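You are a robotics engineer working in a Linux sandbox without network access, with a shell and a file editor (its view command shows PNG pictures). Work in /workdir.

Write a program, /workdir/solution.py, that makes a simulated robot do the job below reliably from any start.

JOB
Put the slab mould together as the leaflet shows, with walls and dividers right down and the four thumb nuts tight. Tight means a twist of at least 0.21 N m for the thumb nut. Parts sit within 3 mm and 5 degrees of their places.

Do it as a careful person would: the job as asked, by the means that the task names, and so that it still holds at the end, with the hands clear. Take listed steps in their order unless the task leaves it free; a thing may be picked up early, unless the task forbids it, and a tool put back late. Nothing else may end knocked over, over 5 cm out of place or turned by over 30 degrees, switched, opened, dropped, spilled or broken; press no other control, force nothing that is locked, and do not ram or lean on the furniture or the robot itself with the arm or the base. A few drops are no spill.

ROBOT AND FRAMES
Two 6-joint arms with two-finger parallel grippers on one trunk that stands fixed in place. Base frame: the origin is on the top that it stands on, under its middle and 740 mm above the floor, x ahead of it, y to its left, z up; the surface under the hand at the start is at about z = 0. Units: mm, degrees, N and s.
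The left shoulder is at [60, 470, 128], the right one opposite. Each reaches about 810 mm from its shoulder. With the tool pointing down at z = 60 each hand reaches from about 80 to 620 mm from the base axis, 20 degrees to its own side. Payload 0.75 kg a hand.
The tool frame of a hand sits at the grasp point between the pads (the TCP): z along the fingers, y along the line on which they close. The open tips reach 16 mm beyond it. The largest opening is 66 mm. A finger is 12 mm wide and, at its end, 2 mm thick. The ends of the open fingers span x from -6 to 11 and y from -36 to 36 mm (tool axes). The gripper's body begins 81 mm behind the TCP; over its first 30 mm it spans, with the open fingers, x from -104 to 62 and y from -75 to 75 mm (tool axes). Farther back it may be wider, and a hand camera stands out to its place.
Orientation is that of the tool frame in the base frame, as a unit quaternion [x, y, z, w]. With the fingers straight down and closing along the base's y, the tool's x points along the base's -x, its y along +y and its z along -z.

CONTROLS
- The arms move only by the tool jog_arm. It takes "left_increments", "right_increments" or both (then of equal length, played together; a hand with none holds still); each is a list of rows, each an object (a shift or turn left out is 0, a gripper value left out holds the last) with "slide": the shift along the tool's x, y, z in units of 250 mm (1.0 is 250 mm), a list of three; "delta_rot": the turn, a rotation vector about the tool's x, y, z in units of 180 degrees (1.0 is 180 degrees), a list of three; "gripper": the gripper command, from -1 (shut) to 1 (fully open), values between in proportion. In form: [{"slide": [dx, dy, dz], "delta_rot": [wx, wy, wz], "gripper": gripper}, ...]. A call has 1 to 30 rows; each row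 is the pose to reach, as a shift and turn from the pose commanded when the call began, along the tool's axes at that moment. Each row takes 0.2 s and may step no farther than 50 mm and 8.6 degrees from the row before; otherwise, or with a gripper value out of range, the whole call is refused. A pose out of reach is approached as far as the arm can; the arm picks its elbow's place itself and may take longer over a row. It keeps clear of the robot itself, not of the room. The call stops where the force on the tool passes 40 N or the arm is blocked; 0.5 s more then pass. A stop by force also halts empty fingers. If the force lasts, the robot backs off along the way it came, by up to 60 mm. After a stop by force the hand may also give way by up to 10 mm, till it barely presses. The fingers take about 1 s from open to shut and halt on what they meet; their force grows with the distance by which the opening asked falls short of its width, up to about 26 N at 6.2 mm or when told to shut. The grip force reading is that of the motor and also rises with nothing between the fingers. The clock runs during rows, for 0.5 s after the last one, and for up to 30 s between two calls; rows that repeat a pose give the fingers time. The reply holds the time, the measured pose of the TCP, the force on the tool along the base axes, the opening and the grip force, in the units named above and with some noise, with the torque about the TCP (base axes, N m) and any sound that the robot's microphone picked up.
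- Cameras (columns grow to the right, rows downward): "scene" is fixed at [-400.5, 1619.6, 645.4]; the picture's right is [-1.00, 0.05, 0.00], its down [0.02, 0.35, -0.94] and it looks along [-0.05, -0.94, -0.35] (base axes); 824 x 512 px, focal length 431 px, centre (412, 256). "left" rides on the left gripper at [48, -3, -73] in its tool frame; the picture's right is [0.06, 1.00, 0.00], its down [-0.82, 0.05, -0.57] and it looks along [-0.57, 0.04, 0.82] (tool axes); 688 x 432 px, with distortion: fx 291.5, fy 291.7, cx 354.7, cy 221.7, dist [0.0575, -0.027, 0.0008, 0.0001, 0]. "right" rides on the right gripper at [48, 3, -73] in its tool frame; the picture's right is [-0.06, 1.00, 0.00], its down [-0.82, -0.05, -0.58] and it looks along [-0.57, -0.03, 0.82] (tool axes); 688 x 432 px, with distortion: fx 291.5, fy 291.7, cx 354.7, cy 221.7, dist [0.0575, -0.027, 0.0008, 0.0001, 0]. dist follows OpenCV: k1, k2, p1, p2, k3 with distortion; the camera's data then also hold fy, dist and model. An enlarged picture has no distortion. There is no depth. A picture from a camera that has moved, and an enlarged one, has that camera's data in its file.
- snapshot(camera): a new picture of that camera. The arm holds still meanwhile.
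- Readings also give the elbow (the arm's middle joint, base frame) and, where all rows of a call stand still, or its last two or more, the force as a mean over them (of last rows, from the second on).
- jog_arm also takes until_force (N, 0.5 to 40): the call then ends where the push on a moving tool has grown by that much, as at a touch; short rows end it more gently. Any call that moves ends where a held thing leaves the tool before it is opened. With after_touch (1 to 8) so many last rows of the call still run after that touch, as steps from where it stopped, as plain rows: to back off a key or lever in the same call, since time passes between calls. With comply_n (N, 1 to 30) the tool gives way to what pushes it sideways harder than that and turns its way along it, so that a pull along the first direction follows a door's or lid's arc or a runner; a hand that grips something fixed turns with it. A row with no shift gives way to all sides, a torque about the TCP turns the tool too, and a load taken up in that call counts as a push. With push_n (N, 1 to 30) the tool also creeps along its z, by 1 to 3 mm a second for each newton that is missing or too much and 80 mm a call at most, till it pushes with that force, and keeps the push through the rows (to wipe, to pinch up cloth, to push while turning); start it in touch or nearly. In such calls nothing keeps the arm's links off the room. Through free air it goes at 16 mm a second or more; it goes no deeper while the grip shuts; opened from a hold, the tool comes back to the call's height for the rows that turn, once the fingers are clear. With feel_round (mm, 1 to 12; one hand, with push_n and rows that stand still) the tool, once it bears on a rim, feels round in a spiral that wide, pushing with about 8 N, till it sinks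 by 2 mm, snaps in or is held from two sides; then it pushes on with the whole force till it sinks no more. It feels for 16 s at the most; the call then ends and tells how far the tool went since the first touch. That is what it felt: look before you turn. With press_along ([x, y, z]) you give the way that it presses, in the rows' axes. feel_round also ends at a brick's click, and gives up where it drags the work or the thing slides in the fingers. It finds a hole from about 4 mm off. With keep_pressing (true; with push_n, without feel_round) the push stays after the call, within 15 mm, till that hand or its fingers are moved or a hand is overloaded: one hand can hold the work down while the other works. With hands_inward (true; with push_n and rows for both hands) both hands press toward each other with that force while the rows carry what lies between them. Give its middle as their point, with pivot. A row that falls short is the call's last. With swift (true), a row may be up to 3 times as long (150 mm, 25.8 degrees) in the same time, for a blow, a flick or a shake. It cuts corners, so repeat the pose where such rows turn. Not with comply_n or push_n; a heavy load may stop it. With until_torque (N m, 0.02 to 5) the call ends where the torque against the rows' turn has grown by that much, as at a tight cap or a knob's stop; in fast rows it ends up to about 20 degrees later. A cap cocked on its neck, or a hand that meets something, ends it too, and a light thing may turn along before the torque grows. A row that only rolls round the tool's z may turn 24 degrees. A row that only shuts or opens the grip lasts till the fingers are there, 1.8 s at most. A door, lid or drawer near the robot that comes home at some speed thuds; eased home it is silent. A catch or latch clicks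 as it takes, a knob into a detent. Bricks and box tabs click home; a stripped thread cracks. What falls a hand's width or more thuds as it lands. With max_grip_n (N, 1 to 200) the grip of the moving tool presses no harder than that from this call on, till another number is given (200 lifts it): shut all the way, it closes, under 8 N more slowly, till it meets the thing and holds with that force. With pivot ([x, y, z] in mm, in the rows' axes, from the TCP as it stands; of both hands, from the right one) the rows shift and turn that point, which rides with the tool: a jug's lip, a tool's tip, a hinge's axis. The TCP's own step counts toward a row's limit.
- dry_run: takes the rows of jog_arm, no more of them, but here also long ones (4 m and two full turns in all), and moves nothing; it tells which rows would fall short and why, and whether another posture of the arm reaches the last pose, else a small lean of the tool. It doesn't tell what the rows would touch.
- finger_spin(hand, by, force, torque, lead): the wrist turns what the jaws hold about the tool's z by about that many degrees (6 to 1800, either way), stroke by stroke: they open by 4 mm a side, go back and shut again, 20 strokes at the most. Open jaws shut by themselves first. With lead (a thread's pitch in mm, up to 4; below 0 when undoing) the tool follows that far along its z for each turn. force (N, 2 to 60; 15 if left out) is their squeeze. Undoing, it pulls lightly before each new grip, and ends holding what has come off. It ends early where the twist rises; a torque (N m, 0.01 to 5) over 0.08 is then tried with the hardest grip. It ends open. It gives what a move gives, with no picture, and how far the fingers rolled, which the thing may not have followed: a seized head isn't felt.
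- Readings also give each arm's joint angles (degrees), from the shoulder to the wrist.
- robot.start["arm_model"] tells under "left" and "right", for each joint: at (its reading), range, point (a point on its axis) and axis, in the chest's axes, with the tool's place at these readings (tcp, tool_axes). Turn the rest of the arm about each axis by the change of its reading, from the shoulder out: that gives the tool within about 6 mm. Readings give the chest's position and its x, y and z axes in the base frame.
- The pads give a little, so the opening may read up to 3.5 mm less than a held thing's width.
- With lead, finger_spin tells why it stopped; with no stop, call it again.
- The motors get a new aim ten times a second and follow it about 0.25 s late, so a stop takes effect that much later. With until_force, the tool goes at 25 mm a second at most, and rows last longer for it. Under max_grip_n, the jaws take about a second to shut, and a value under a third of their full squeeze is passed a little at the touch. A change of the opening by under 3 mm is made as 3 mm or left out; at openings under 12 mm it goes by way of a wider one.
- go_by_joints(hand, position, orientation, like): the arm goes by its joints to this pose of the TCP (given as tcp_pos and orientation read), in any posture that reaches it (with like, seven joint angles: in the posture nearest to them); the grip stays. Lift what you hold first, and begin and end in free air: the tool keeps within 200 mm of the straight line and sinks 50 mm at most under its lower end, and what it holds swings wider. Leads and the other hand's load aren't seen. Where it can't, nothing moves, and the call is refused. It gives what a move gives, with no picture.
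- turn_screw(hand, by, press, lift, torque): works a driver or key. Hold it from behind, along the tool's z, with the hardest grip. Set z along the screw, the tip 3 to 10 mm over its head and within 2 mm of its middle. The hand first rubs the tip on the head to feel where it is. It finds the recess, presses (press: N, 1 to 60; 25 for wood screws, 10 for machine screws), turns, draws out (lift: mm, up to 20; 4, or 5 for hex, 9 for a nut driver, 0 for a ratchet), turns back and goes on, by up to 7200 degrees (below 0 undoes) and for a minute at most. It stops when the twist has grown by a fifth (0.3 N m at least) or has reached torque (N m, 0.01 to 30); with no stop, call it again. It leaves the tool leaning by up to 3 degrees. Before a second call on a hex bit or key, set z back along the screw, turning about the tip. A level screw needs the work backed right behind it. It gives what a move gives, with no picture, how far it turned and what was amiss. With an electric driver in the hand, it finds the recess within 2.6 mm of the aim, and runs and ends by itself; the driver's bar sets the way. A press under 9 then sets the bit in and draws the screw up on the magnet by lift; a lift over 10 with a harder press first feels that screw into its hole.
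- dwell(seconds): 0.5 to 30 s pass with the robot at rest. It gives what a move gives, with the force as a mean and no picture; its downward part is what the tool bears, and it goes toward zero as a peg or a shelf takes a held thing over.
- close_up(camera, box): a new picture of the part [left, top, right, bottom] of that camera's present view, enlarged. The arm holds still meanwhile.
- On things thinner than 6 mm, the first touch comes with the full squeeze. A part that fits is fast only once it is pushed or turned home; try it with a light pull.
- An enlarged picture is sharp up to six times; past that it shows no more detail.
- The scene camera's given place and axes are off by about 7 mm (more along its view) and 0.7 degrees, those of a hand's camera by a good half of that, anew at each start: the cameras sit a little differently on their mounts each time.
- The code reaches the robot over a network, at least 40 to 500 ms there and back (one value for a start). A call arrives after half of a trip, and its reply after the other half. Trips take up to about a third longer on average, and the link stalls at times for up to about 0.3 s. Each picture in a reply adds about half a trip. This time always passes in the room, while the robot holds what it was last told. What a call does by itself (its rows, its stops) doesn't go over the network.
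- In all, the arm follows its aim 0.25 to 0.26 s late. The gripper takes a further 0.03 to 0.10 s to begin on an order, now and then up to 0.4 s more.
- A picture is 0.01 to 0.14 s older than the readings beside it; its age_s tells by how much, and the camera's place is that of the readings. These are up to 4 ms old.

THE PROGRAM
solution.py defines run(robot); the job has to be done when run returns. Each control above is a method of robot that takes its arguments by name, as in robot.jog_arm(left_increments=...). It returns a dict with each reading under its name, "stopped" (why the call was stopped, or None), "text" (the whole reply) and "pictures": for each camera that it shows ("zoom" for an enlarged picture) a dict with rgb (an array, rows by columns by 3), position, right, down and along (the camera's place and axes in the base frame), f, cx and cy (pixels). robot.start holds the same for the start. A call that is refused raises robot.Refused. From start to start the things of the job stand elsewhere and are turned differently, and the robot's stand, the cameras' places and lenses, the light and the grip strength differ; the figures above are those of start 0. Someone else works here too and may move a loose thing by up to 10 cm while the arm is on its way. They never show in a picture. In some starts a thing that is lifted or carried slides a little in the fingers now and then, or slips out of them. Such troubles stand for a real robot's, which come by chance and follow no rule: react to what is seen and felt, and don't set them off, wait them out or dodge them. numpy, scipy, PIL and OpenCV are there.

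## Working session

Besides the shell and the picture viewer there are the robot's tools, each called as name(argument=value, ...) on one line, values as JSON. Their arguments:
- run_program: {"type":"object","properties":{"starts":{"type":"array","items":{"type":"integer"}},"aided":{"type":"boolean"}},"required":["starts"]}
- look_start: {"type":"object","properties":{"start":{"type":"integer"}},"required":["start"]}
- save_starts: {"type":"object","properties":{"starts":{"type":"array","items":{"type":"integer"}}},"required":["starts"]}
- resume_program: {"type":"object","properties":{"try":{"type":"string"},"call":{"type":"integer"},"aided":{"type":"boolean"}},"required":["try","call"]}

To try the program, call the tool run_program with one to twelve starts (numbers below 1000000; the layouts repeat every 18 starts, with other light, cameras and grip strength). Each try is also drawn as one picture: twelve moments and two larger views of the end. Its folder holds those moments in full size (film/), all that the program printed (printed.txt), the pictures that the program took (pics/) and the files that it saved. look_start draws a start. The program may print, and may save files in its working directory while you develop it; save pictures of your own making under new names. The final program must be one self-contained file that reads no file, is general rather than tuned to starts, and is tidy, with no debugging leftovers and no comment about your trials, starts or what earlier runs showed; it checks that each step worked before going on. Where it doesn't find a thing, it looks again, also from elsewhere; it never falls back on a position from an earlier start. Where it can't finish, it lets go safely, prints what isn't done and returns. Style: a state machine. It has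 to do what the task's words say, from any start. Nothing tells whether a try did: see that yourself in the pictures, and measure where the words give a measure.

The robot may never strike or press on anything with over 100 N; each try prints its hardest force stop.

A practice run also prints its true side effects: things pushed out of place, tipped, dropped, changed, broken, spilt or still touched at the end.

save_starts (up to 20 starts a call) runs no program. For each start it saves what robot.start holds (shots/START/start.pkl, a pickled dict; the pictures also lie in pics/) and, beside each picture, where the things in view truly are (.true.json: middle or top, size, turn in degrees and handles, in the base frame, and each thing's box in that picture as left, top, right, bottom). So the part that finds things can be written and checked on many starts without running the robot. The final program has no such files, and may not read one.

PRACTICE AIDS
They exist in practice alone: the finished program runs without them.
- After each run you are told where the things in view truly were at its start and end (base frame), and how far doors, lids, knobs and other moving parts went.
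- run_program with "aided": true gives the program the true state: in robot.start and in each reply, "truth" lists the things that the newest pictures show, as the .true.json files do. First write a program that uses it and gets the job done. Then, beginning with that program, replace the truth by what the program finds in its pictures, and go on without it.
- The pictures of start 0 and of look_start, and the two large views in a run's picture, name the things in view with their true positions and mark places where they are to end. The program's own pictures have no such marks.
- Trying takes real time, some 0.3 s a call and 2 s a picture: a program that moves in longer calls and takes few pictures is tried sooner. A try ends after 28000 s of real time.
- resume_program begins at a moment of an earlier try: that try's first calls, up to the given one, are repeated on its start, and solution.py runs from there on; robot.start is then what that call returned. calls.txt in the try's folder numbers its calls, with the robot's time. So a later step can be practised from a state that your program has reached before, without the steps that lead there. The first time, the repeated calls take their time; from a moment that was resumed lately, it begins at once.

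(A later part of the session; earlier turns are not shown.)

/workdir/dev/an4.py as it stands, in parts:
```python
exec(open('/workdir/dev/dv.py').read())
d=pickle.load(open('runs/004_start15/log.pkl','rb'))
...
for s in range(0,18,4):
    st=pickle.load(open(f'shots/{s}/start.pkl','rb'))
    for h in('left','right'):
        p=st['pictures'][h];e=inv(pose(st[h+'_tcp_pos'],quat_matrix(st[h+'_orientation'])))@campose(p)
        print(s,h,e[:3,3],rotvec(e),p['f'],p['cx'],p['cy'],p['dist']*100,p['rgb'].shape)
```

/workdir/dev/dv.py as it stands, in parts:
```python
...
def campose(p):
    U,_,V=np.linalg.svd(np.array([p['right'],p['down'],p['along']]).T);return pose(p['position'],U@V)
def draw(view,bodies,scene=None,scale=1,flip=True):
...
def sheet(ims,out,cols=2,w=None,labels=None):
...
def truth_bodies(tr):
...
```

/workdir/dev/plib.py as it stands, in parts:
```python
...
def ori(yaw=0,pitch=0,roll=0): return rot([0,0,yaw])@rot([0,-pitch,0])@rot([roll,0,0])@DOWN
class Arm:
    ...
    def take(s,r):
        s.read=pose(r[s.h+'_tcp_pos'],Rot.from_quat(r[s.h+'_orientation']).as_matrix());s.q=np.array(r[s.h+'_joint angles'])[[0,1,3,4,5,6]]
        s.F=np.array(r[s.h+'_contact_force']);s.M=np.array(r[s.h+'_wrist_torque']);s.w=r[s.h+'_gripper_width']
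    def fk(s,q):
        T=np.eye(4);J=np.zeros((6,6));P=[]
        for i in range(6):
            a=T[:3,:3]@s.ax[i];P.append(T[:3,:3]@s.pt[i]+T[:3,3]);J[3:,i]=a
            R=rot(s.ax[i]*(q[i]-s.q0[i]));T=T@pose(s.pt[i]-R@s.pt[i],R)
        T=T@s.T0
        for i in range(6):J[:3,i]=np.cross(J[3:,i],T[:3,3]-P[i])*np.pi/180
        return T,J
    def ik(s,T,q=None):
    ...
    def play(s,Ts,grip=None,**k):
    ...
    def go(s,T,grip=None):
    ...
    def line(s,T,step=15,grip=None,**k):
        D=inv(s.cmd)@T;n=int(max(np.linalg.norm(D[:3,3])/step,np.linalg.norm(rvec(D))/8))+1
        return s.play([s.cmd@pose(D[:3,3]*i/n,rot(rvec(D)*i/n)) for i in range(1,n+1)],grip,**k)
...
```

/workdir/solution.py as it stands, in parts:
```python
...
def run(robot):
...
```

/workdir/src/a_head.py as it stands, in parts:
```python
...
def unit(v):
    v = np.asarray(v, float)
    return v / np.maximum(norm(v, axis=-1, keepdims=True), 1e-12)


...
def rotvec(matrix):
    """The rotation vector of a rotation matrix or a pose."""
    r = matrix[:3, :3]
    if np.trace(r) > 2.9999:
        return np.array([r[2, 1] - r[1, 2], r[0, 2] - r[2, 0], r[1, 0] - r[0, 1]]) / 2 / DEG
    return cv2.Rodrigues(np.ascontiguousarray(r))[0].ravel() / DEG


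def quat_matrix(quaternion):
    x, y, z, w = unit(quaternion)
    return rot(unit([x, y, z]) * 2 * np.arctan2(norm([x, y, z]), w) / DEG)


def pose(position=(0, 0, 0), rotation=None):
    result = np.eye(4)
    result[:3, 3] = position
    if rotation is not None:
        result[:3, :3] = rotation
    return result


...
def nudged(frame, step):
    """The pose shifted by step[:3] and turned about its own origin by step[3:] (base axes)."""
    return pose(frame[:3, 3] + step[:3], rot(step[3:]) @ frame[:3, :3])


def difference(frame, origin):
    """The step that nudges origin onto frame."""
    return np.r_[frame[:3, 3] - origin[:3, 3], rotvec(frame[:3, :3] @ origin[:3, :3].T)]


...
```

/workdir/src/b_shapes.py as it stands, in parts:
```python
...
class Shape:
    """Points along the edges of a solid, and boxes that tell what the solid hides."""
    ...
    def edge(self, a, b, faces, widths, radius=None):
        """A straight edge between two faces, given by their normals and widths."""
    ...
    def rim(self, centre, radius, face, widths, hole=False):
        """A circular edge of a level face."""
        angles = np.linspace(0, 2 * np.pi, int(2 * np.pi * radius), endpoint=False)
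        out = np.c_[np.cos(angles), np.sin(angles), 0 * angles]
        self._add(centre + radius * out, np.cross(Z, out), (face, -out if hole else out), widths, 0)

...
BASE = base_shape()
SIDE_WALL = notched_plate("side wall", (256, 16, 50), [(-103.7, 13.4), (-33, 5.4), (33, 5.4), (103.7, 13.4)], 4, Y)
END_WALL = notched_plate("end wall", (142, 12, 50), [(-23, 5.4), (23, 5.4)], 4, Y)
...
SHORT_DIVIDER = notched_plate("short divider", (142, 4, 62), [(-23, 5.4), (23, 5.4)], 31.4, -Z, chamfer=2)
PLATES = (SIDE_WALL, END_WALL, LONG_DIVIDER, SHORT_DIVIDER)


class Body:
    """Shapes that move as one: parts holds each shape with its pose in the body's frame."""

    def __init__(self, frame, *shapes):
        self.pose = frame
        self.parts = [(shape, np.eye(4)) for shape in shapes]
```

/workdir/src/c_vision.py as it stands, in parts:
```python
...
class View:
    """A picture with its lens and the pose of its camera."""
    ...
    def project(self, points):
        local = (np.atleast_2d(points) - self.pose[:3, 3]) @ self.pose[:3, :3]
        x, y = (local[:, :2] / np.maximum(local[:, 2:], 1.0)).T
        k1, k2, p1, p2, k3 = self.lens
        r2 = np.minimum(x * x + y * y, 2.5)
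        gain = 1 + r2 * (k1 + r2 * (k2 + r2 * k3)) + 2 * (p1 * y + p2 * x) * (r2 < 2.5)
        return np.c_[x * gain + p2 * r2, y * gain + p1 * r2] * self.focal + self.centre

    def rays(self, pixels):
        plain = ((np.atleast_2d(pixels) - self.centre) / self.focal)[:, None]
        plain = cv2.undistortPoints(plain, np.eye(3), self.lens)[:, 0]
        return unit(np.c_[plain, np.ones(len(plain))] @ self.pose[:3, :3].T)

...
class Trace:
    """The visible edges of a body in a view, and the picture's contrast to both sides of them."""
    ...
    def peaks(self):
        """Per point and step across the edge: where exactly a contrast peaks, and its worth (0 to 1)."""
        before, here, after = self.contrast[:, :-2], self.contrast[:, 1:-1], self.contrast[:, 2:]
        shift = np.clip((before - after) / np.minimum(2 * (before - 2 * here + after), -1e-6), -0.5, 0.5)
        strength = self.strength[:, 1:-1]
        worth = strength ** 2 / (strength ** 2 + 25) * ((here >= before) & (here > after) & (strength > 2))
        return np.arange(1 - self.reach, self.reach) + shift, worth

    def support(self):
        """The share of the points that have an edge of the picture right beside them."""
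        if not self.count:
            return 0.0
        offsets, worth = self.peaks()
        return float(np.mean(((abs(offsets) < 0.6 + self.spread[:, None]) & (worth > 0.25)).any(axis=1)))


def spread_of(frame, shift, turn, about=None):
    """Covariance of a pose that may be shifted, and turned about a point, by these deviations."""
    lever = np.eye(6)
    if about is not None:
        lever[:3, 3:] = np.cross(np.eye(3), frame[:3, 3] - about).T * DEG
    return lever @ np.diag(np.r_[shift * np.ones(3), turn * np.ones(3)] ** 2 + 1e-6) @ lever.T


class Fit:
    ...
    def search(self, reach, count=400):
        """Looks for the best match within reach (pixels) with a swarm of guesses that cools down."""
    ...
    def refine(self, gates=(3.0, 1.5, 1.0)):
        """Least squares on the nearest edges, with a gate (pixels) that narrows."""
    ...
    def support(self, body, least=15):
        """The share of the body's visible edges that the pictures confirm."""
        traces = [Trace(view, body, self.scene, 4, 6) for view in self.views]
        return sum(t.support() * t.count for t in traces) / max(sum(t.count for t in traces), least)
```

```bash
cd /workdir
cat > dev/an5.py <<'E'
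exec(open('/workdir/dev/dv.py').read())
from scipy.optimize import least_squares
def lines(p,w):
    x1,x2,zt,xf,t,xn,yn=p
    out=[]
    for s in(1,-1):
        y=w/2
        out+=[((x1,s*y,zt),(x2,s*y,zt)),((x1,s*y,zt),(xf,s*y,-40)),((x2,s*(y+t),zt),(xn,s*(y+yn),-25))]
    return np.array(out)
def shape(p,w):
    sh=Shape('f',(1,1,1))
    for a,b in lines(p,w): sh.edge(a,b,(0*Z,0*Z),(99,99),0)
    return sh
p0=np.array([-2,7.5,17,-11,2,16,20.])
data=[];ims=[]
def add(pic,read,w,key):
    eye=inv(read)@campose(pic);v=View(pic,eye.copy());b=Body(np.eye(4),shape(p0,w))
    f=Fit([v],[b],{v:spread_of(eye,4,1)}).run(40).search(16).refine((5,3))
    obs=[]
    for k,(a,c) in enumerate(lines(p0,w)):
        sh=Shape('f',(1,1,1));sh.edge(a,c,(0*Z,0*Z),(99,99),0);bb=Body(np.eye(4),sh)
        t=Trace(v,bb,[],9,3);o,wo=t.peaks();i=(t.contrast[:,1:-1]*(wo>0)).argmax(1);px=t.pixels+t.normals*o[np.arange(len(i)),i][:,None]
        vx,vy,x0,y0=cv2.fitLine(px.astype(np.float32),cv2.DIST_WELSCH,0.5,.01,.01).ravel();r=(px-(x0,y0))@(-vy,vx)
        if np.mean(abs(r)<.7)>.6: obs.append((k,px[abs(r)<.7][::2]))
    data.append((key,eye,v,w,obs))
for s in range(18):
    st=pickle.load(open(f'shots/{s}/start.pkl','rb'))
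    for h in('left','right'): add(st['pictures'][h],pose(st[h+'_tcp_pos'],quat_matrix(st[h+'_orientation'])),66,(s,h))
for s in (2,5,6,15):
    for l in pickle.load(open(f'runs/004_start{s}/log.pkl','rb'))['log']:
        if l['kind']=='pic' and l['tag']=='finger' and l['w']>20: add(l['pic'],l['read'],66 if l['w']>60 else l['w'],(s,l['h']))
        if l['kind']=='pic' and s==2 and l['h']=='left': print((inv(l['read'])@campose(l['pic']))[:3,3],end='')
keys=sorted(set(d[0] for d in data));eyes={h:pose(np.mean([d[1][:3,3] for d in data if d[0][1]==h],0),rot(np.mean([rotvec(d[1]) for d in data if d[0][1]==h],0))) for h in('left','right')}
def res(x):
    p=x[:7];c=x[7:].reshape(-1,6);R=[(c/[3,3,3,.3,.3,.3]).ravel()]
    for key,eye,v,w,obs in data:
        v.pose=nudged(eyes[key[1]],c[keys.index(key)]);L=lines(p,w)
        for k,px in obs:
            n=unit(np.cross(L[k,0]-v.pose[:3,3],L[k,1]-L[k,0]));R.append(v.rays(px)@n*291/.3)
    return np.concatenate(R)
r=least_squares(res,np.r_[p0,np.zeros(6*len(keys))],loss='cauchy',f_scale=2,max_nfev=12)
print('\n',r.x[:7],np.median(abs(r.fun[6*len(keys):]))*.3,[(h,e[:3,3],rotvec(e)) for h,e in eyes.items()])
C=r.x[7:].reshape(-1,6)
for k,c in zip(keys,C):print(k,c,[len(d[4]) for d in data if d[0]==k])
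print(C[::2].mean(0),C[1::2].mean(0),C.std(0))
E
time python3 dev/an5.py
```

```text
[ 47.52  -3.71 -73.05][ 48.21  -3.86 -72.67][ 48.64  -3.21 -73.38][ 46.64  -3.01 -73.41][ 45.73  -2.64 -72.92][ 47.13  -2.49 -72.18][ 46.31  -3.33 -72.88][ 47.29  -2.83 -71.92][ 46.43  -2.66 -73.65][ 47.78  -1.57 -72.46][ 46.44  -2.67 -73.36][ 46.44  -2.67 -73.36][ 46.27  -2.34 -73.23][ 46.29  -2.34 -73.32][ 46.27  -2.34 -73.23]
 [ -1.56   8.33  16.36 -10.71   2.21  16.62  19.92] 0.5425283703053615 [('left', array([ 47.59,  -3.13, -72.95]), array([-28.07, -26.42,  83.62])), ('right', array([ 47.96,   3.11, -73.59]), array([-26.87, -28.52,  90.24]))]
(0, 'left') [-0.76 -0.37  0.32  0.46 -0.38  0.55] [6]
(0, 'right') [ 1.05  0.88  0.42 -1.16  1.44 -0.59] [6]
(1, 'left') [-1.26  0.28 -0.28 -0.59 -1.48 -0.11] [6]
(1, 'right') [-0.39 -0.68  0.78  0.17  0.1   0.26] [6]
(2, 'left') [-2.05 -0.7   0.59  0.64 -0.06 -0.44] [6, 6, 6]
(2, 'right') [ 0.71  0.05 -0.92 -0.17  0.32  0.8 ] [6, 6, 4]
(3, 'left') [-1.12  0.37 -0.18 -0.1  -0.74 -0.81] [6]
(3, 'right') [-0.19 -0.15  0.22  0.19  0.26 -0.46] [6]
(4, 'left') [ 1.45 -0.12 -0.33  0.3   0.64  0.38] [6]
(4, 'right') [ 1.26  0.25 -0.22  0.06  0.53  0.06] [6]
(5, 'left') [-2.54 -1.03 -0.04  1.58 -0.85  0.66] [6, 6, 6]
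(5, 'right') [-1.34  0.36  0.89 -0.76 -0.08  0.22] [6, 6, 6]
(6, 'left') [ 0.21  1.9   0.54 -0.04 -0.17 -1.4 ] [6, 6, 6]
(6, 'right') [-0.42 -1.12 -0.62  0.68 -0.06  0.54] [6, 6, 6]
(7, 'left') [ 0.79  1.05  0.35 -0.77  0.66 -0.41] [6]
(7, 'right') [ 0.31 -0.59 -0.66  0.83 -0.15  0.17] [6]
(8, 'left') [ 1.07  0.05  0.65  0.15  0.52 -0.01] [6]
(8, 'right') [-1.24 -0.23 -0.29  0.31 -1.33  0.33] [5]
(9, 'left') [-0.23 -0.77  0.86  0.56  0.29  0.6 ] [6]
(9, 'right') [ 0.53 -0.41 -0.41  0.65  0.01 -0.97] [6]
(10, 'left') [ 1.41  0.43  0.38 -0.47  1.94 -0.43] [6]
(10, 'right') [-1.23 -0.3  -0.3   0.31 -1.31  0.48] [6]
(11, 'left') [-0.36 -0.16 -0.48  0.49 -0.69 -0.7 ] [6]
(11, 'right') [-1.4   0.84 -0.02 -1.25 -0.86 -0.33] [6]
(12, 'left') [-0.29  1.22 -0.21 -1.24 -0.39 -1.66] [6]
(12, 'right') [ 1.48  0.26 -0.45 -0.31  0.78 -0.29] [6]
(13, 'left') [-0.65  0.14 -0.15  0.04 -0.99 -0.08] [6]
(13, 'right') [ 0.29 -0.81  0.51  0.37  0.38  0.55] [6]
(14, 'left') [ 1.19  0.45 -0.06  0.15  0.63 -0.42] [6]
(14, 'right') [-0.83  0.88 -0.3  -1.04 -1.17 -0.95] [6]
(15, 'left') [ 0.54  0.79 -1.06 -0.58 -0.02 -0.64] [6, 6, 6]
(15, 'right') [ 0.37 -1.02  0.89  0.24  0.09  0.4 ] [6, 6, 6]
(16, 'left') [ 1.33  0.47 -0.22 -0.39  0.69 -0.24] [6]
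(16, 'right') [ 0.72  0.35  0.69 -0.89  0.83 -0.29] [6]
(17, 'left') [ 1.03  0.75 -0.13 -0.93  0.2  -0.39] [6]
(17, 'right') [-1.64 -0.29 -0.12 -0.04 -1.69  0.33] [6]
[-0.01  0.26  0.03 -0.04 -0.01 -0.31] [-0.11 -0.09  0.   -0.1  -0.1   0.01] [1.08 0.69 0.51 0.65 0.81 0.58]
real	0m40.949s
user	0m40.110s
sys	0m0.595s
```

```bash
cd /workdir; python3 - <<'E'
s=open('dev/an5.py').read()
s=s.replace("if np.mean(abs(r)<.7)>.6: obs.append((k,px[abs(r)<.7][::2]))","""if np.mean(abs(r)<.7)>.7:
            tt=(px[abs(r)<.7]-(x0,y0))@(vx,vy);obs.append((k,np.array([x0,y0])+np.array([tt.min(),tt.max()])[:,None]*(vx,vy)))""")
s=s.replace("        if l['kind']=='pic' and s==2 and l['h']=='left': print((inv(l['read'])@campose(l['pic']))[:3,3],end='')\n","")
s=s[:s.index("r=least_squares")]+'''
x0=np.r_[p0,np.zeros(6*len(keys))];n=len(res(x0));S=np.zeros((n,len(x0)),bool);S[:,:7]=1;i=6*len(keys);S[:i,7:]=np.eye(i);ks=[]
for key,eye,v,w,obs in data:
    m=2*len(obs);j=7+6*keys.index(key);S[i:i+m,j:j+6]=1;i+=m;ks+=[(k,e,w>60) for k,_ in obs for e in(0,1)]
from scipy.optimize._numdiff import approx_derivative
x=x0
for it in range(12):
    r=res(x);J=approx_derivative(res,x,method='2-point',abs_step=1e-4,sparsity=S).toarray();W=1/(1+(r/3)**2) if it>2 else np.ones(n);W[:6*len(keys)]=1
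    x=x-np.linalg.solve(J.T*W@J,J.T*W@r)
r=res(x)[6*len(keys):]*.3
print(x[:7],np.median(abs(r)))
for k in sorted(set(ks)): m=np.array([a==k for a in ks]);print(k,m.sum(),round(r[m].mean(),2),round(r[m].std(),2),end=' | ')
C=x[7:].reshape(-1,6);print()
print(C[::2].mean(0),C[1::2].mean(0),C.std(0));print(C[[4,5,10,11,12,13,30,31]])
'''
open('dev/an5.py','w').write(s)
E
time python3 dev/an5.py
```

```text
[ -1.13   9.    15.44 -10.35   1.44  17.51  17.86] 0.13868622774618167
(0, 0, False) 7 -0.06 0.22 | (0, 0, True) 44 -0.03 0.14 | (0, 1, False) 7 -0.08 0.17 | (0, 1, True) 44 0.02 0.18 | (1, 0, False) 7 -0.57 0.22 | (1, 0, True) 44 0.05 0.09 | (1, 1, False) 7 -10.4 0.74 | (1, 1, True) 44 0.08 0.7 | (2, 0, False) 8 0.12 0.15 | (2, 0, True) 44 0.01 0.16 | (2, 1, False) 8 -0.27 0.32 | (2, 1, True) 44 0.05 0.23 | (3, 0, False) 8 0.04 0.2 | (3, 0, True) 43 -0.03 0.15 | (3, 1, False) 8 0.06 0.26 | (3, 1, True) 43 0.06 0.2 | (4, 0, False) 8 11.04 0.52 | (4, 0, True) 44 -0.14 0.63 | (4, 1, False) 8 0.55 0.18 | (4, 1, True) 44 -0.01 0.17 | (5, 0, False) 8 0.34 0.28 | (5, 0, True) 43 -0.07 0.26 | (5, 1, False) 8 -0.03 0.11 | (5, 1, True) 43 0.06 0.15 | 
[ 0.23  1.53 -0.69  0.18 -0.02  0.02] [-0.23 -0.52  0.69 -0.3   0.01 -0.19] [2.84 2.01 4.2  0.44 0.21 0.27]
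[[-3.7   0.15  5.51 -0.15  0.23 -0.19]
 [ 2.09 -1.11 -4.2  -0.33  0.26  0.41]
 [-2.75 -1.75 -0.95  1.25 -0.31  0.46]
 [-0.85 -0.46  2.37 -0.56 -0.05 -0.62]
 [ 1.16  2.86 -0.45  0.19  0.16 -0.29]
 [ 0.17 -2.37 -2.01  0.04 -0.02  0.16]
 [ 1.18  2.27 -2.63  0.17  0.02 -0.2 ]
 [ 0.93 -1.75  0.14 -0.13 -0.01  0.16]]
real	0m6.758s
user	0m5.392s
sys	0m0.611s
```

```bash
cd /workdir; sed -i 's/x1,x2,zt,xf,t,xn,yn=p/x1,x2,zt,xf,t,xn,yn,yf,y0=p/; s/        y=w\/2$/        y=w\/2+y0/; s/(xf,s\*y,-40)/(xf,s*(y+yf),-40)/; s/p0=np.array(\[-2,7.5,17,-11,2,16,20.\])/p0=np.array([-1.3,8.6,16,-11,1.8,17,19.,2,0])/; s/x\[:7\]/x[:9]/g; s/x\[7:\]/x[9:]/g; s/S\[:,:7\]/S[:,:9]/; s/S\[:i,7:\]/S[:i,9:]/; s/j=7+6/j=9+6/' dev/an5.py; python3 dev/an5.py
```

```text
[ -0.97   9.08  14.99 -20.91   1.74  17.16  19.15   5.59  -0.07] 0.07986162429424769
(0, 0, False) 8 -0.06 0.18 | (0, 0, True) 40 -0.01 0.11 | (0, 1, False) 8 0.0 0.11 | (0, 1, True) 40 0.06 0.12 | (1, 0, False) 8 -0.01 0.13 | (1, 0, True) 44 0.08 0.33 | (1, 1, False) 8 -0.06 0.14 | (1, 1, True) 44 -0.0 0.19 | (2, 0, False) 8 0.13 0.17 | (2, 0, True) 42 0.06 0.2 | (2, 1, False) 8 0.04 0.12 | (2, 1, True) 42 -0.03 0.08 | (3, 0, False) 8 -0.05 0.22 | (3, 0, True) 40 -0.02 0.13 | (3, 1, False) 8 -0.01 0.13 | (3, 1, True) 40 0.08 0.17 | (4, 0, False) 8 0.04 0.18 | (4, 0, True) 44 0.44 2.11 | (4, 1, False) 8 -0.01 0.11 | (4, 1, True) 44 0.48 1.98 | (5, 0, False) 8 0.02 0.12 | (5, 0, True) 43 -0.03 0.07 | (5, 1, False) 8 -0.07 0.15 | (5, 1, True) 43 0.12 0.27 | 
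[ 0.11  0.69 -0.28 -0.09 -0.02 -0.18] [-0.11 -0.03  0.28  0.16  0.01 -0.08] [2.99 2.42 4.01 0.25 0.18 0.36]
[[-3.67 -0.37  5.38 -0.42  0.24 -0.31]
 [ 2.42 -0.27 -4.47  0.03  0.11  0.63]
 [-2.92 -3.52 -1.07  0.41 -0.2   0.03]
 [-0.8   0.61  2.24 -0.06 -0.04 -0.34]
 [ 1.39  2.74 -0.63  0.13  0.07 -0.32]
 [ 0.35 -2.1  -2.17  0.17 -0.09  0.22]
 [ 1.4   1.94 -2.85  0.02 -0.07 -0.27]
 [ 1.15 -1.19 -0.02  0.13 -0.11  0.3 ]]
```

```bash
cd /workdir; python3 - <<'E'
s=open('src/b_shapes.py').read()
s=s.replace('"side wall", (256, 16, 50)','"side wall", (256.4, 16, 50)')
s=s.replace('''PLATES = (''','''for hole_x in (-119.4, 119.4):
    SIDE_WALL.rim((hole_x, 0, 25), 3.7, Z, (5, 50), hole=True)
PLATES = (''')
s=s.replace('''

class Body:''','''

def finger_shape(opening):
    """The outlines of the two fingers as their own camera sees them, in the tool frame."""
    shape = Shape("fingers", (1, 1, 1))
    for side in (1, -1):
        far, tip, near, back, root = ((x, side * (opening / 2 + y), z) for x, y, z in FINGER)
        for a, b in ((far, tip), (tip, near), (back, root)):
            shape.edge(a, b, (0 * Z, 0 * Z), (99, 99), 0)
    return shape


FINGER = ((-20.9, 5.5, -40), (-1.0, -0.07, 15), (9.1, -0.07, 15), (9.1, 1.67, 15), (17.2, 19.1, -25))


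class Body:''')
open('src/b_shapes.py','w').write(s)
E
cat > dev/an6.py <<'E'
exec(open('/workdir/dev/dv.py').read())
sys.path.insert(0,'dev');import plib
def blind(v,eye,w):
    p=v.pose;v.pose=eye
    for s in(1,-1):
        P=np.array([(x,s*(w/2+y),z) for x,y,z in [(-28,7,-60),*FINGER[1:4],(19,23,-33),(19,60,-33),(19,60,-70)]])
        cv2.fillPoly(v.blind,[v.project(P).astype(np.int32)],1)
    v.blind=cv2.dilate(v.blind,np.ones((9,9),np.uint8));v.pose=p
out=[];ims=[]
for s in (2,5,6,15):
    d=pickle.load(open(f'runs/004_start{s}/log.pkl','rb'));B=truth_bodies(d['start']['truth'])
    class Rb: start=d['start']
    eyes={};vs=[];ls=[]
    for h in('left','right'):
        l=[l for l in d['log'] if l['kind']=='pic' and l['h']==h and l['tag']=='finger'][0]
        v=View(l['pic'],inv(l['read'])@campose(l['pic']));b=Body(np.eye(4),finger_shape(66));e0=v.pose
        f=Fit([v],[b],{v:spread_of(v.pose,4,.4)}).run(48);eyes[h]=v.pose;print(s,h,difference(v.pose,e0),f.support(b))
    for l in d['log']:
        if l['kind']=='pic' and l['tag'] in('base','stand'):
            v=View(l['pic'],l['read']@eyes[l['h']]);blind(v,eyes[l['h']],66)
            Fit([v],list(B.values()),{v:spread_of(v.pose,6,3)}).run(48).run(16);vs.append(v);ls.append(l)
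    free={v:spread_of(v.pose,3,1) for v in vs};free.update({b:spread_of(b.pose,(.3,.3,0),(0,0,.3)) for b in B.values()})
    F=Fit(vs,list(B.values()),free).refine((3,2,1.5,1,.7))
    for i,(v,l) in enumerate(zip(vs,ls)):
        A=plib.Arm(Rb,l['h'],[]);T=v.pose@inv(eyes[l['h']]);qr=A.ik(l['read'],l['q']);qt=A.ik(T,l['q'])
        f=Fit([v],list(B.values()),{v:spread_of(v.pose,3,1)}).refine((1,))
        print(s,l['h'][0],np.round(l['q']).astype(int),'dq',None if qt is None else qt-qr,'dT',np.round(difference(T,l['read']),1),'sup',round(f.support(B['base' if l['tag']=='base' else l['h']]),2))
        out.append(dict(s=s,h=l['h'],q=qr,qj=l['q'],read=l['read'],cam=v.pose,given=campose(l['pic']),eye=eyes[l['h']],cov=f.covariance,start={k:x for k,x in d['start'].items()}))
pickle.dump(out,open('dev/cal.pkl','wb'))
E
python3 dev/an6.py | tr -s ' ' | grep -v "^15 \|^6 r"
```

```text
2 left [-2.48 -0.92 6.16 -0.33 0.22 -0.42] 1.0
2 right [ 1.89 -0.18 -4.29 -0.02 0.06 0.56] 1.0
2 l [ 30 3 86 10 108 32] dq [-1.51 -0.59 0.76 3.48 -0.35 -2.46] dT [-2.7 -2. 2.1 -4. 1.4 -0.8] sup 0.93
2 l [ 31 -16 109 10 86 90] dq [-1.71 -0.77 0.82 3.55 -0.46 -2.61] dT [-3. -2.8 2. -3.5 0.9 -0.5] sup 0.92
2 l [ 50 6 85 -5 103 159] dq [-1.35 -1.22 1.38 3.37 -0.82 -2.26] dT [-5.4 1. -0.2 -3. 2.6 -0.9] sup 0.89
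2 l [42 -6 98 -1 98 -8] dq [-1.3 -0.57 0.61 3.45 -0.19 -2.11] dT [-5.4 -2.3 0.1 -3. 2.4 -0.7] sup 0.9
2 l [70 22 59 0 99 10] dq [-1.2 -0.6 0.8 3.51 -0.25 -2.18] dT [-3. 1.3 1. -1.3 3.2 -1.5] sup 0.98
2 l [ 60 1 89 7 78 -31] dq [-1.06 -0.75 0.86 3.37 -0.27 -1.97] dT [-4.7 0.5 2.2 -1.9 2.3 -0.8] sup 0.85
2 l [78 14 77 -8 82 48] dq [-1.18 -0.92 1.35 3.49 -0.78 -2.29] dT [-3.4 3. -1.2 -0.8 3.1 -1.1] sup 0.93
2 l [ 72 -15 121 -6 45 10] dq [-0.92 -0.55 0.43 3.25 0.04 -1.77] dT [-2.9 2. 0. -0.7 2.1 0.3] sup 0.89
2 l [ 69 34 50 0 101 4] dq [-1.11 -0.91 1.48 3.45 -0.7 -2.05] dT [-3. 1.6 0.8 -1.5 3.3 -1.2] sup 0.94
2 l [ 63 21 67 3 90 -47] dq [-1.08 -0.74 1.04 3.43 -0.34 -2.15] dT [-4.1 1.1 1.6 -1.7 2.9 -1.2] sup 0.81
2 r [ 29 5 83 10 109 31] dq [ 0.94 0.42 -0.34 -1.74 -0.18 -3.33] dT [ 1.9 0.8 -2.1 -0.4 -0.9 4. ] sup 0.93
2 r [ 30 -13 106 10 87 90] dq [ 0.7 -0.04 0.16 -1.66 -0.61 -3.63] dT [ 2. -1.3 -1.6 -0.9 -1.8 4.3] sup 0.87
2 r [ 49 8 81 -5 104 158] dq [ 0.78 -0.33 0.39 -1.73 -0.78 -3.48] dT [ 1.5 0.1 0.4 -0.4 -0.9 4.2] sup 0.91
2 r [42 -3 94 -1 99 -8] dq [ 0.83 0.16 -0.07 -1.69 -0.34 -3.49] dT [ 2.2 0.3 -0.5 -0.7 -0.8 4.3] sup 0.89
2 r [67 12 75 0 94 7] dq [ 0.72 0.6 -0.98 -1.57 0.1 -3.51] dT [ 1.6 3.5 0.8 -0.4 -1.5 4.1] sup 0.91
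2 r [ 55 -7 99 8 77 -36] dq [ 0.78 0.35 -0.49 -1.68 -0.07 -3.6 ] dT [ 1.9 1.4 -0. -0.8 -2.4 4.3] sup 0.94
2 r [76 5 90 -8 78 47] dq [ 0.62 0.38 -0.62 -1.49 -0.21 -3.71] dT [ 1.5 3.7 1.6 -0.6 -1.9 4.4] sup 0.94
2 r [ 69 -24 129 -3 46 6] dq [ 1.09 0.34 -0.25 -2.01 -0.37 -3.1 ] dT [-0.1 3. 0.8 -1.1 -3.3 4.3] sup 0.92
2 r [67 22 70 0 93 2] dq [ 0.8 0.52 -0.83 -1.66 0.02 -3.43] dT [ 0.8 3.4 0.1 -0.3 -1.3 4.3] sup 0.94
2 r [ 60 12 81 3 86 -50] dq [ 0.84 0.48 -0.75 -1.77 0.15 -3.65] dT [ 1.2 2.4 0.2 -0.7 -1.8 4.5] sup 0.81
5 left [-2.08 -4.26 -0.35 0.3 -0.24 -0.04] 1.0
5 right [-1.8 0.93 2.35 0.03 -0.12 -0.33] 0.9811320754716981
5 l [ 21 14 70 8 114 24] dq [ 0.26 0.08 0.06 -0.67 -0.46 -2.8 ] dT [ 1.5 -0.2 -1.5 -0.4 -0.5 -2.8] sup 0.92
5 l [20 -5 98 10 89 79] dq [ 0.42 -0.61 0.88 -1.01 -1.23 -2.72] dT [ 0.2 1.1 -1.8 0.4 -1.6 -3. ] sup 0.89
5 l [ 40 13 75 -8 105 148] dq [ 0.52 -0.45 0.75 -1.27 -1. -2.7 ] dT [ 1. 0.4 -0.5 0.3 -0.7 -3.2] sup 0.88
5 l [ 31 3 87 -3 100 -19] dq [ 0.52 -0.09 0.34 -0.92 -0.67 -2.6 ] dT [ 1. -0.5 -1.2 0.3 -0.5 -3.1] sup 0.87
5 l [62 17 68 0 96 2] dq [ 0.46 0.47 -0.48 -1.02 -0.23 -2.72] dT [ 1.4 -2.7 -1.1 0.3 -1. -3.1] sup 0.89
5 l [ 48 -1 92 10 79 -42] dq [-0.48 -0.02 0.38 -0.63 -0.47 -4.17] dT [ 4.4 3.3 -2.2 0.3 -1.5 -3.5] sup 0.47
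5 l [69 8 86 -6 79 40] dq [ 0.18 0.27 -0.1 -0.77 -0.53 -3.14] dT [ 2.1 -2. -0.9 0.4 -1.1 -3.4] sup 0.91
5 l [ 58 -20 125 5 45 -10] dq [ 0.68 0.24 0.01 -1.26 -0.47 -2.51] dT [-0. -1.6 -0.9 1. -2.3 -3.2] sup 0.88
5 l [61 28 61 0 96 -4] dq [ 0.62 0.51 -0.62 -1.23 0.02 -2.56] dT [ 0.4 -2.6 -1.1 0.5 -0.9 -3.1] sup 0.93
5 l [ 54 17 72 4 89 -56] dq [ 0.7 0.47 -0.5 -1.35 -0.01 -2.56] dT [ 0.6 -2.3 -1.3 0.7 -1.3 -3.2] sup 0.8
5 r [ 28 16 68 10 113 30] dq [-0.93 -1.76 2.61 3.3 -3.26 2.45] dT [-1.9 4.9 -0.4 3.2 -0.5 -3.6] sup 0.92
5 r [28 -3 96 10 88 87] dq [-0.95 -1.72 2.01 3.3 -2.87 2.33] dT [-1.9 5.1 2.1 3.8 -0.3 -4. ] sup 0.89
5 r [ 45 18 68 -6 108 154] dq [-0.45 -2.17 3.04 3.09 -3.5 3.05] dT [-5.6 4.2 -1.9 3.7 -0.3 -2.9] sup 0.92
5 r [ 39 6 84 -2 101 -11] dq [-0.7 -1.41 1.86 3.43 -2.75 2.83] dT [-4.1 6.2 -1.4 3.8 0. -3.5] sup 0.9
5 r [ 64 28 49 0 102 4] dq [-0.66 -1.66 2.44 3.63 -3.17 2.64] dT [-5.2 5. 2.1 3.7 2.2 -2.6] sup 0.94
5 r [ 53 6 83 9 79 -37] dq [-0.25 -1.47 1.56 3.09 -2.49 3.04] dT [-6.1 5.5 5.4 3.7 1.9 -3.6] sup 0.92
5 r [71 17 73 -7 82 42] dq [-0.18 -1.15 1.53 3.12 -2.92 3.22] dT [-7.8 6.1 1.3 3.8 2.5 -3.1] sup 0.79
5 r [ 63 -12 118 1 44 -2] dq [-1.12 -0.78 0.46 4.63 -1.86 1.23] dT [-1.4 4.3 6. 4.2 3.5 -3.6] sup 0.68
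5 r [ 64 40 40 0 105 -1] dq [-0.47 -2.25 3.81 3.47 -3.99 2.85] dT [-6. 5.2 0.9 3.6 1.9 -2.9] sup 0.91
5 r [ 58 27 58 3 93 -52] dq [-0.35 -1.61 2.29 3.23 -2.93 2.85] dT [-6.2 5.5 3.1 3.5 1.8 -3.2] sup 0.92
6 left [ 1.15 3.52 -0.38 0.24 -0.01 -0.44] 0.9903846153846154
6 l [ 22 12 75 8 112 24] dq [ 0.56 0.52 -0.47 -1.71 0.71 -1.61] dT [ 0.7 2. -1.2 1.3 0.1 -2.1] sup 0.91
6 l [ 20 -8 102 10 89 80] dq [ 0.38 0.2 0.07 -1.77 0.16 -2.01] dT [ 0.7 4. -2.4 1.6 -0.5 -2.5] sup 0.92
6 l [ 41 9 80 -7 104 150] dq [ 0.3 0.23 -0.23 -2.11 0.46 -2. ] dT [ 3.2 4.1 0.9 1.7 -0.6 -2.1] sup 0.9
6 l [ 33 0 92 -3 99 -17] dq [ 0.42 0.75 -0.64 -1.79 0.78 -2.04] dT [ 2.9 2.6 -0.3 1.7 0.1 -2.4] sup 0.91
6 l [64 14 72 0 95 3] dq [ 0.15 0.85 -1. -1.72 1.07 -2.2 ] dT [ 4.7 1.4 -1. 1.6 -1.1 -2.2] sup 0.9
6 l [ 50 -4 95 9 78 -40] dq [ 0.23 0.7 -0.58 -1.79 0.96 -2.19] dT [ 3.3 2.9 -2.7 2. -1.2 -2.5] sup 0.96
6 l [72 5 89 -7 78 42] dq [-0.06 0.26 -0.13 -1.65 0.37 -2.51] dT [ 5.6 2.3 -0.5 1.4 -1.6 -2.5] sup 0.84
6 l [ 62 -22 127 2 46 -4] dq [-0.1 0.67 -0.43 -1.21 0.76 -2.92] dT [ 3.2 1.6 -2.3 2.1 -1.8 -2.8] sup 0.91
6 l [63 24 68 0 94 -2] dq [ 0.21 0.96 -1.46 -1.79 1.55 -2.17] dT [ 4.3 1.5 0.1 1.7 -0.9 -2.4] sup 0.96
6 l [ 56 14 77 4 87 -54] dq [ 0.47 0.68 -0.95 -2.08 1.27 -1.89] dT [ 2.9 2.3 -0.6 1.9 -1.3 -2.5] sup 0.97
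```

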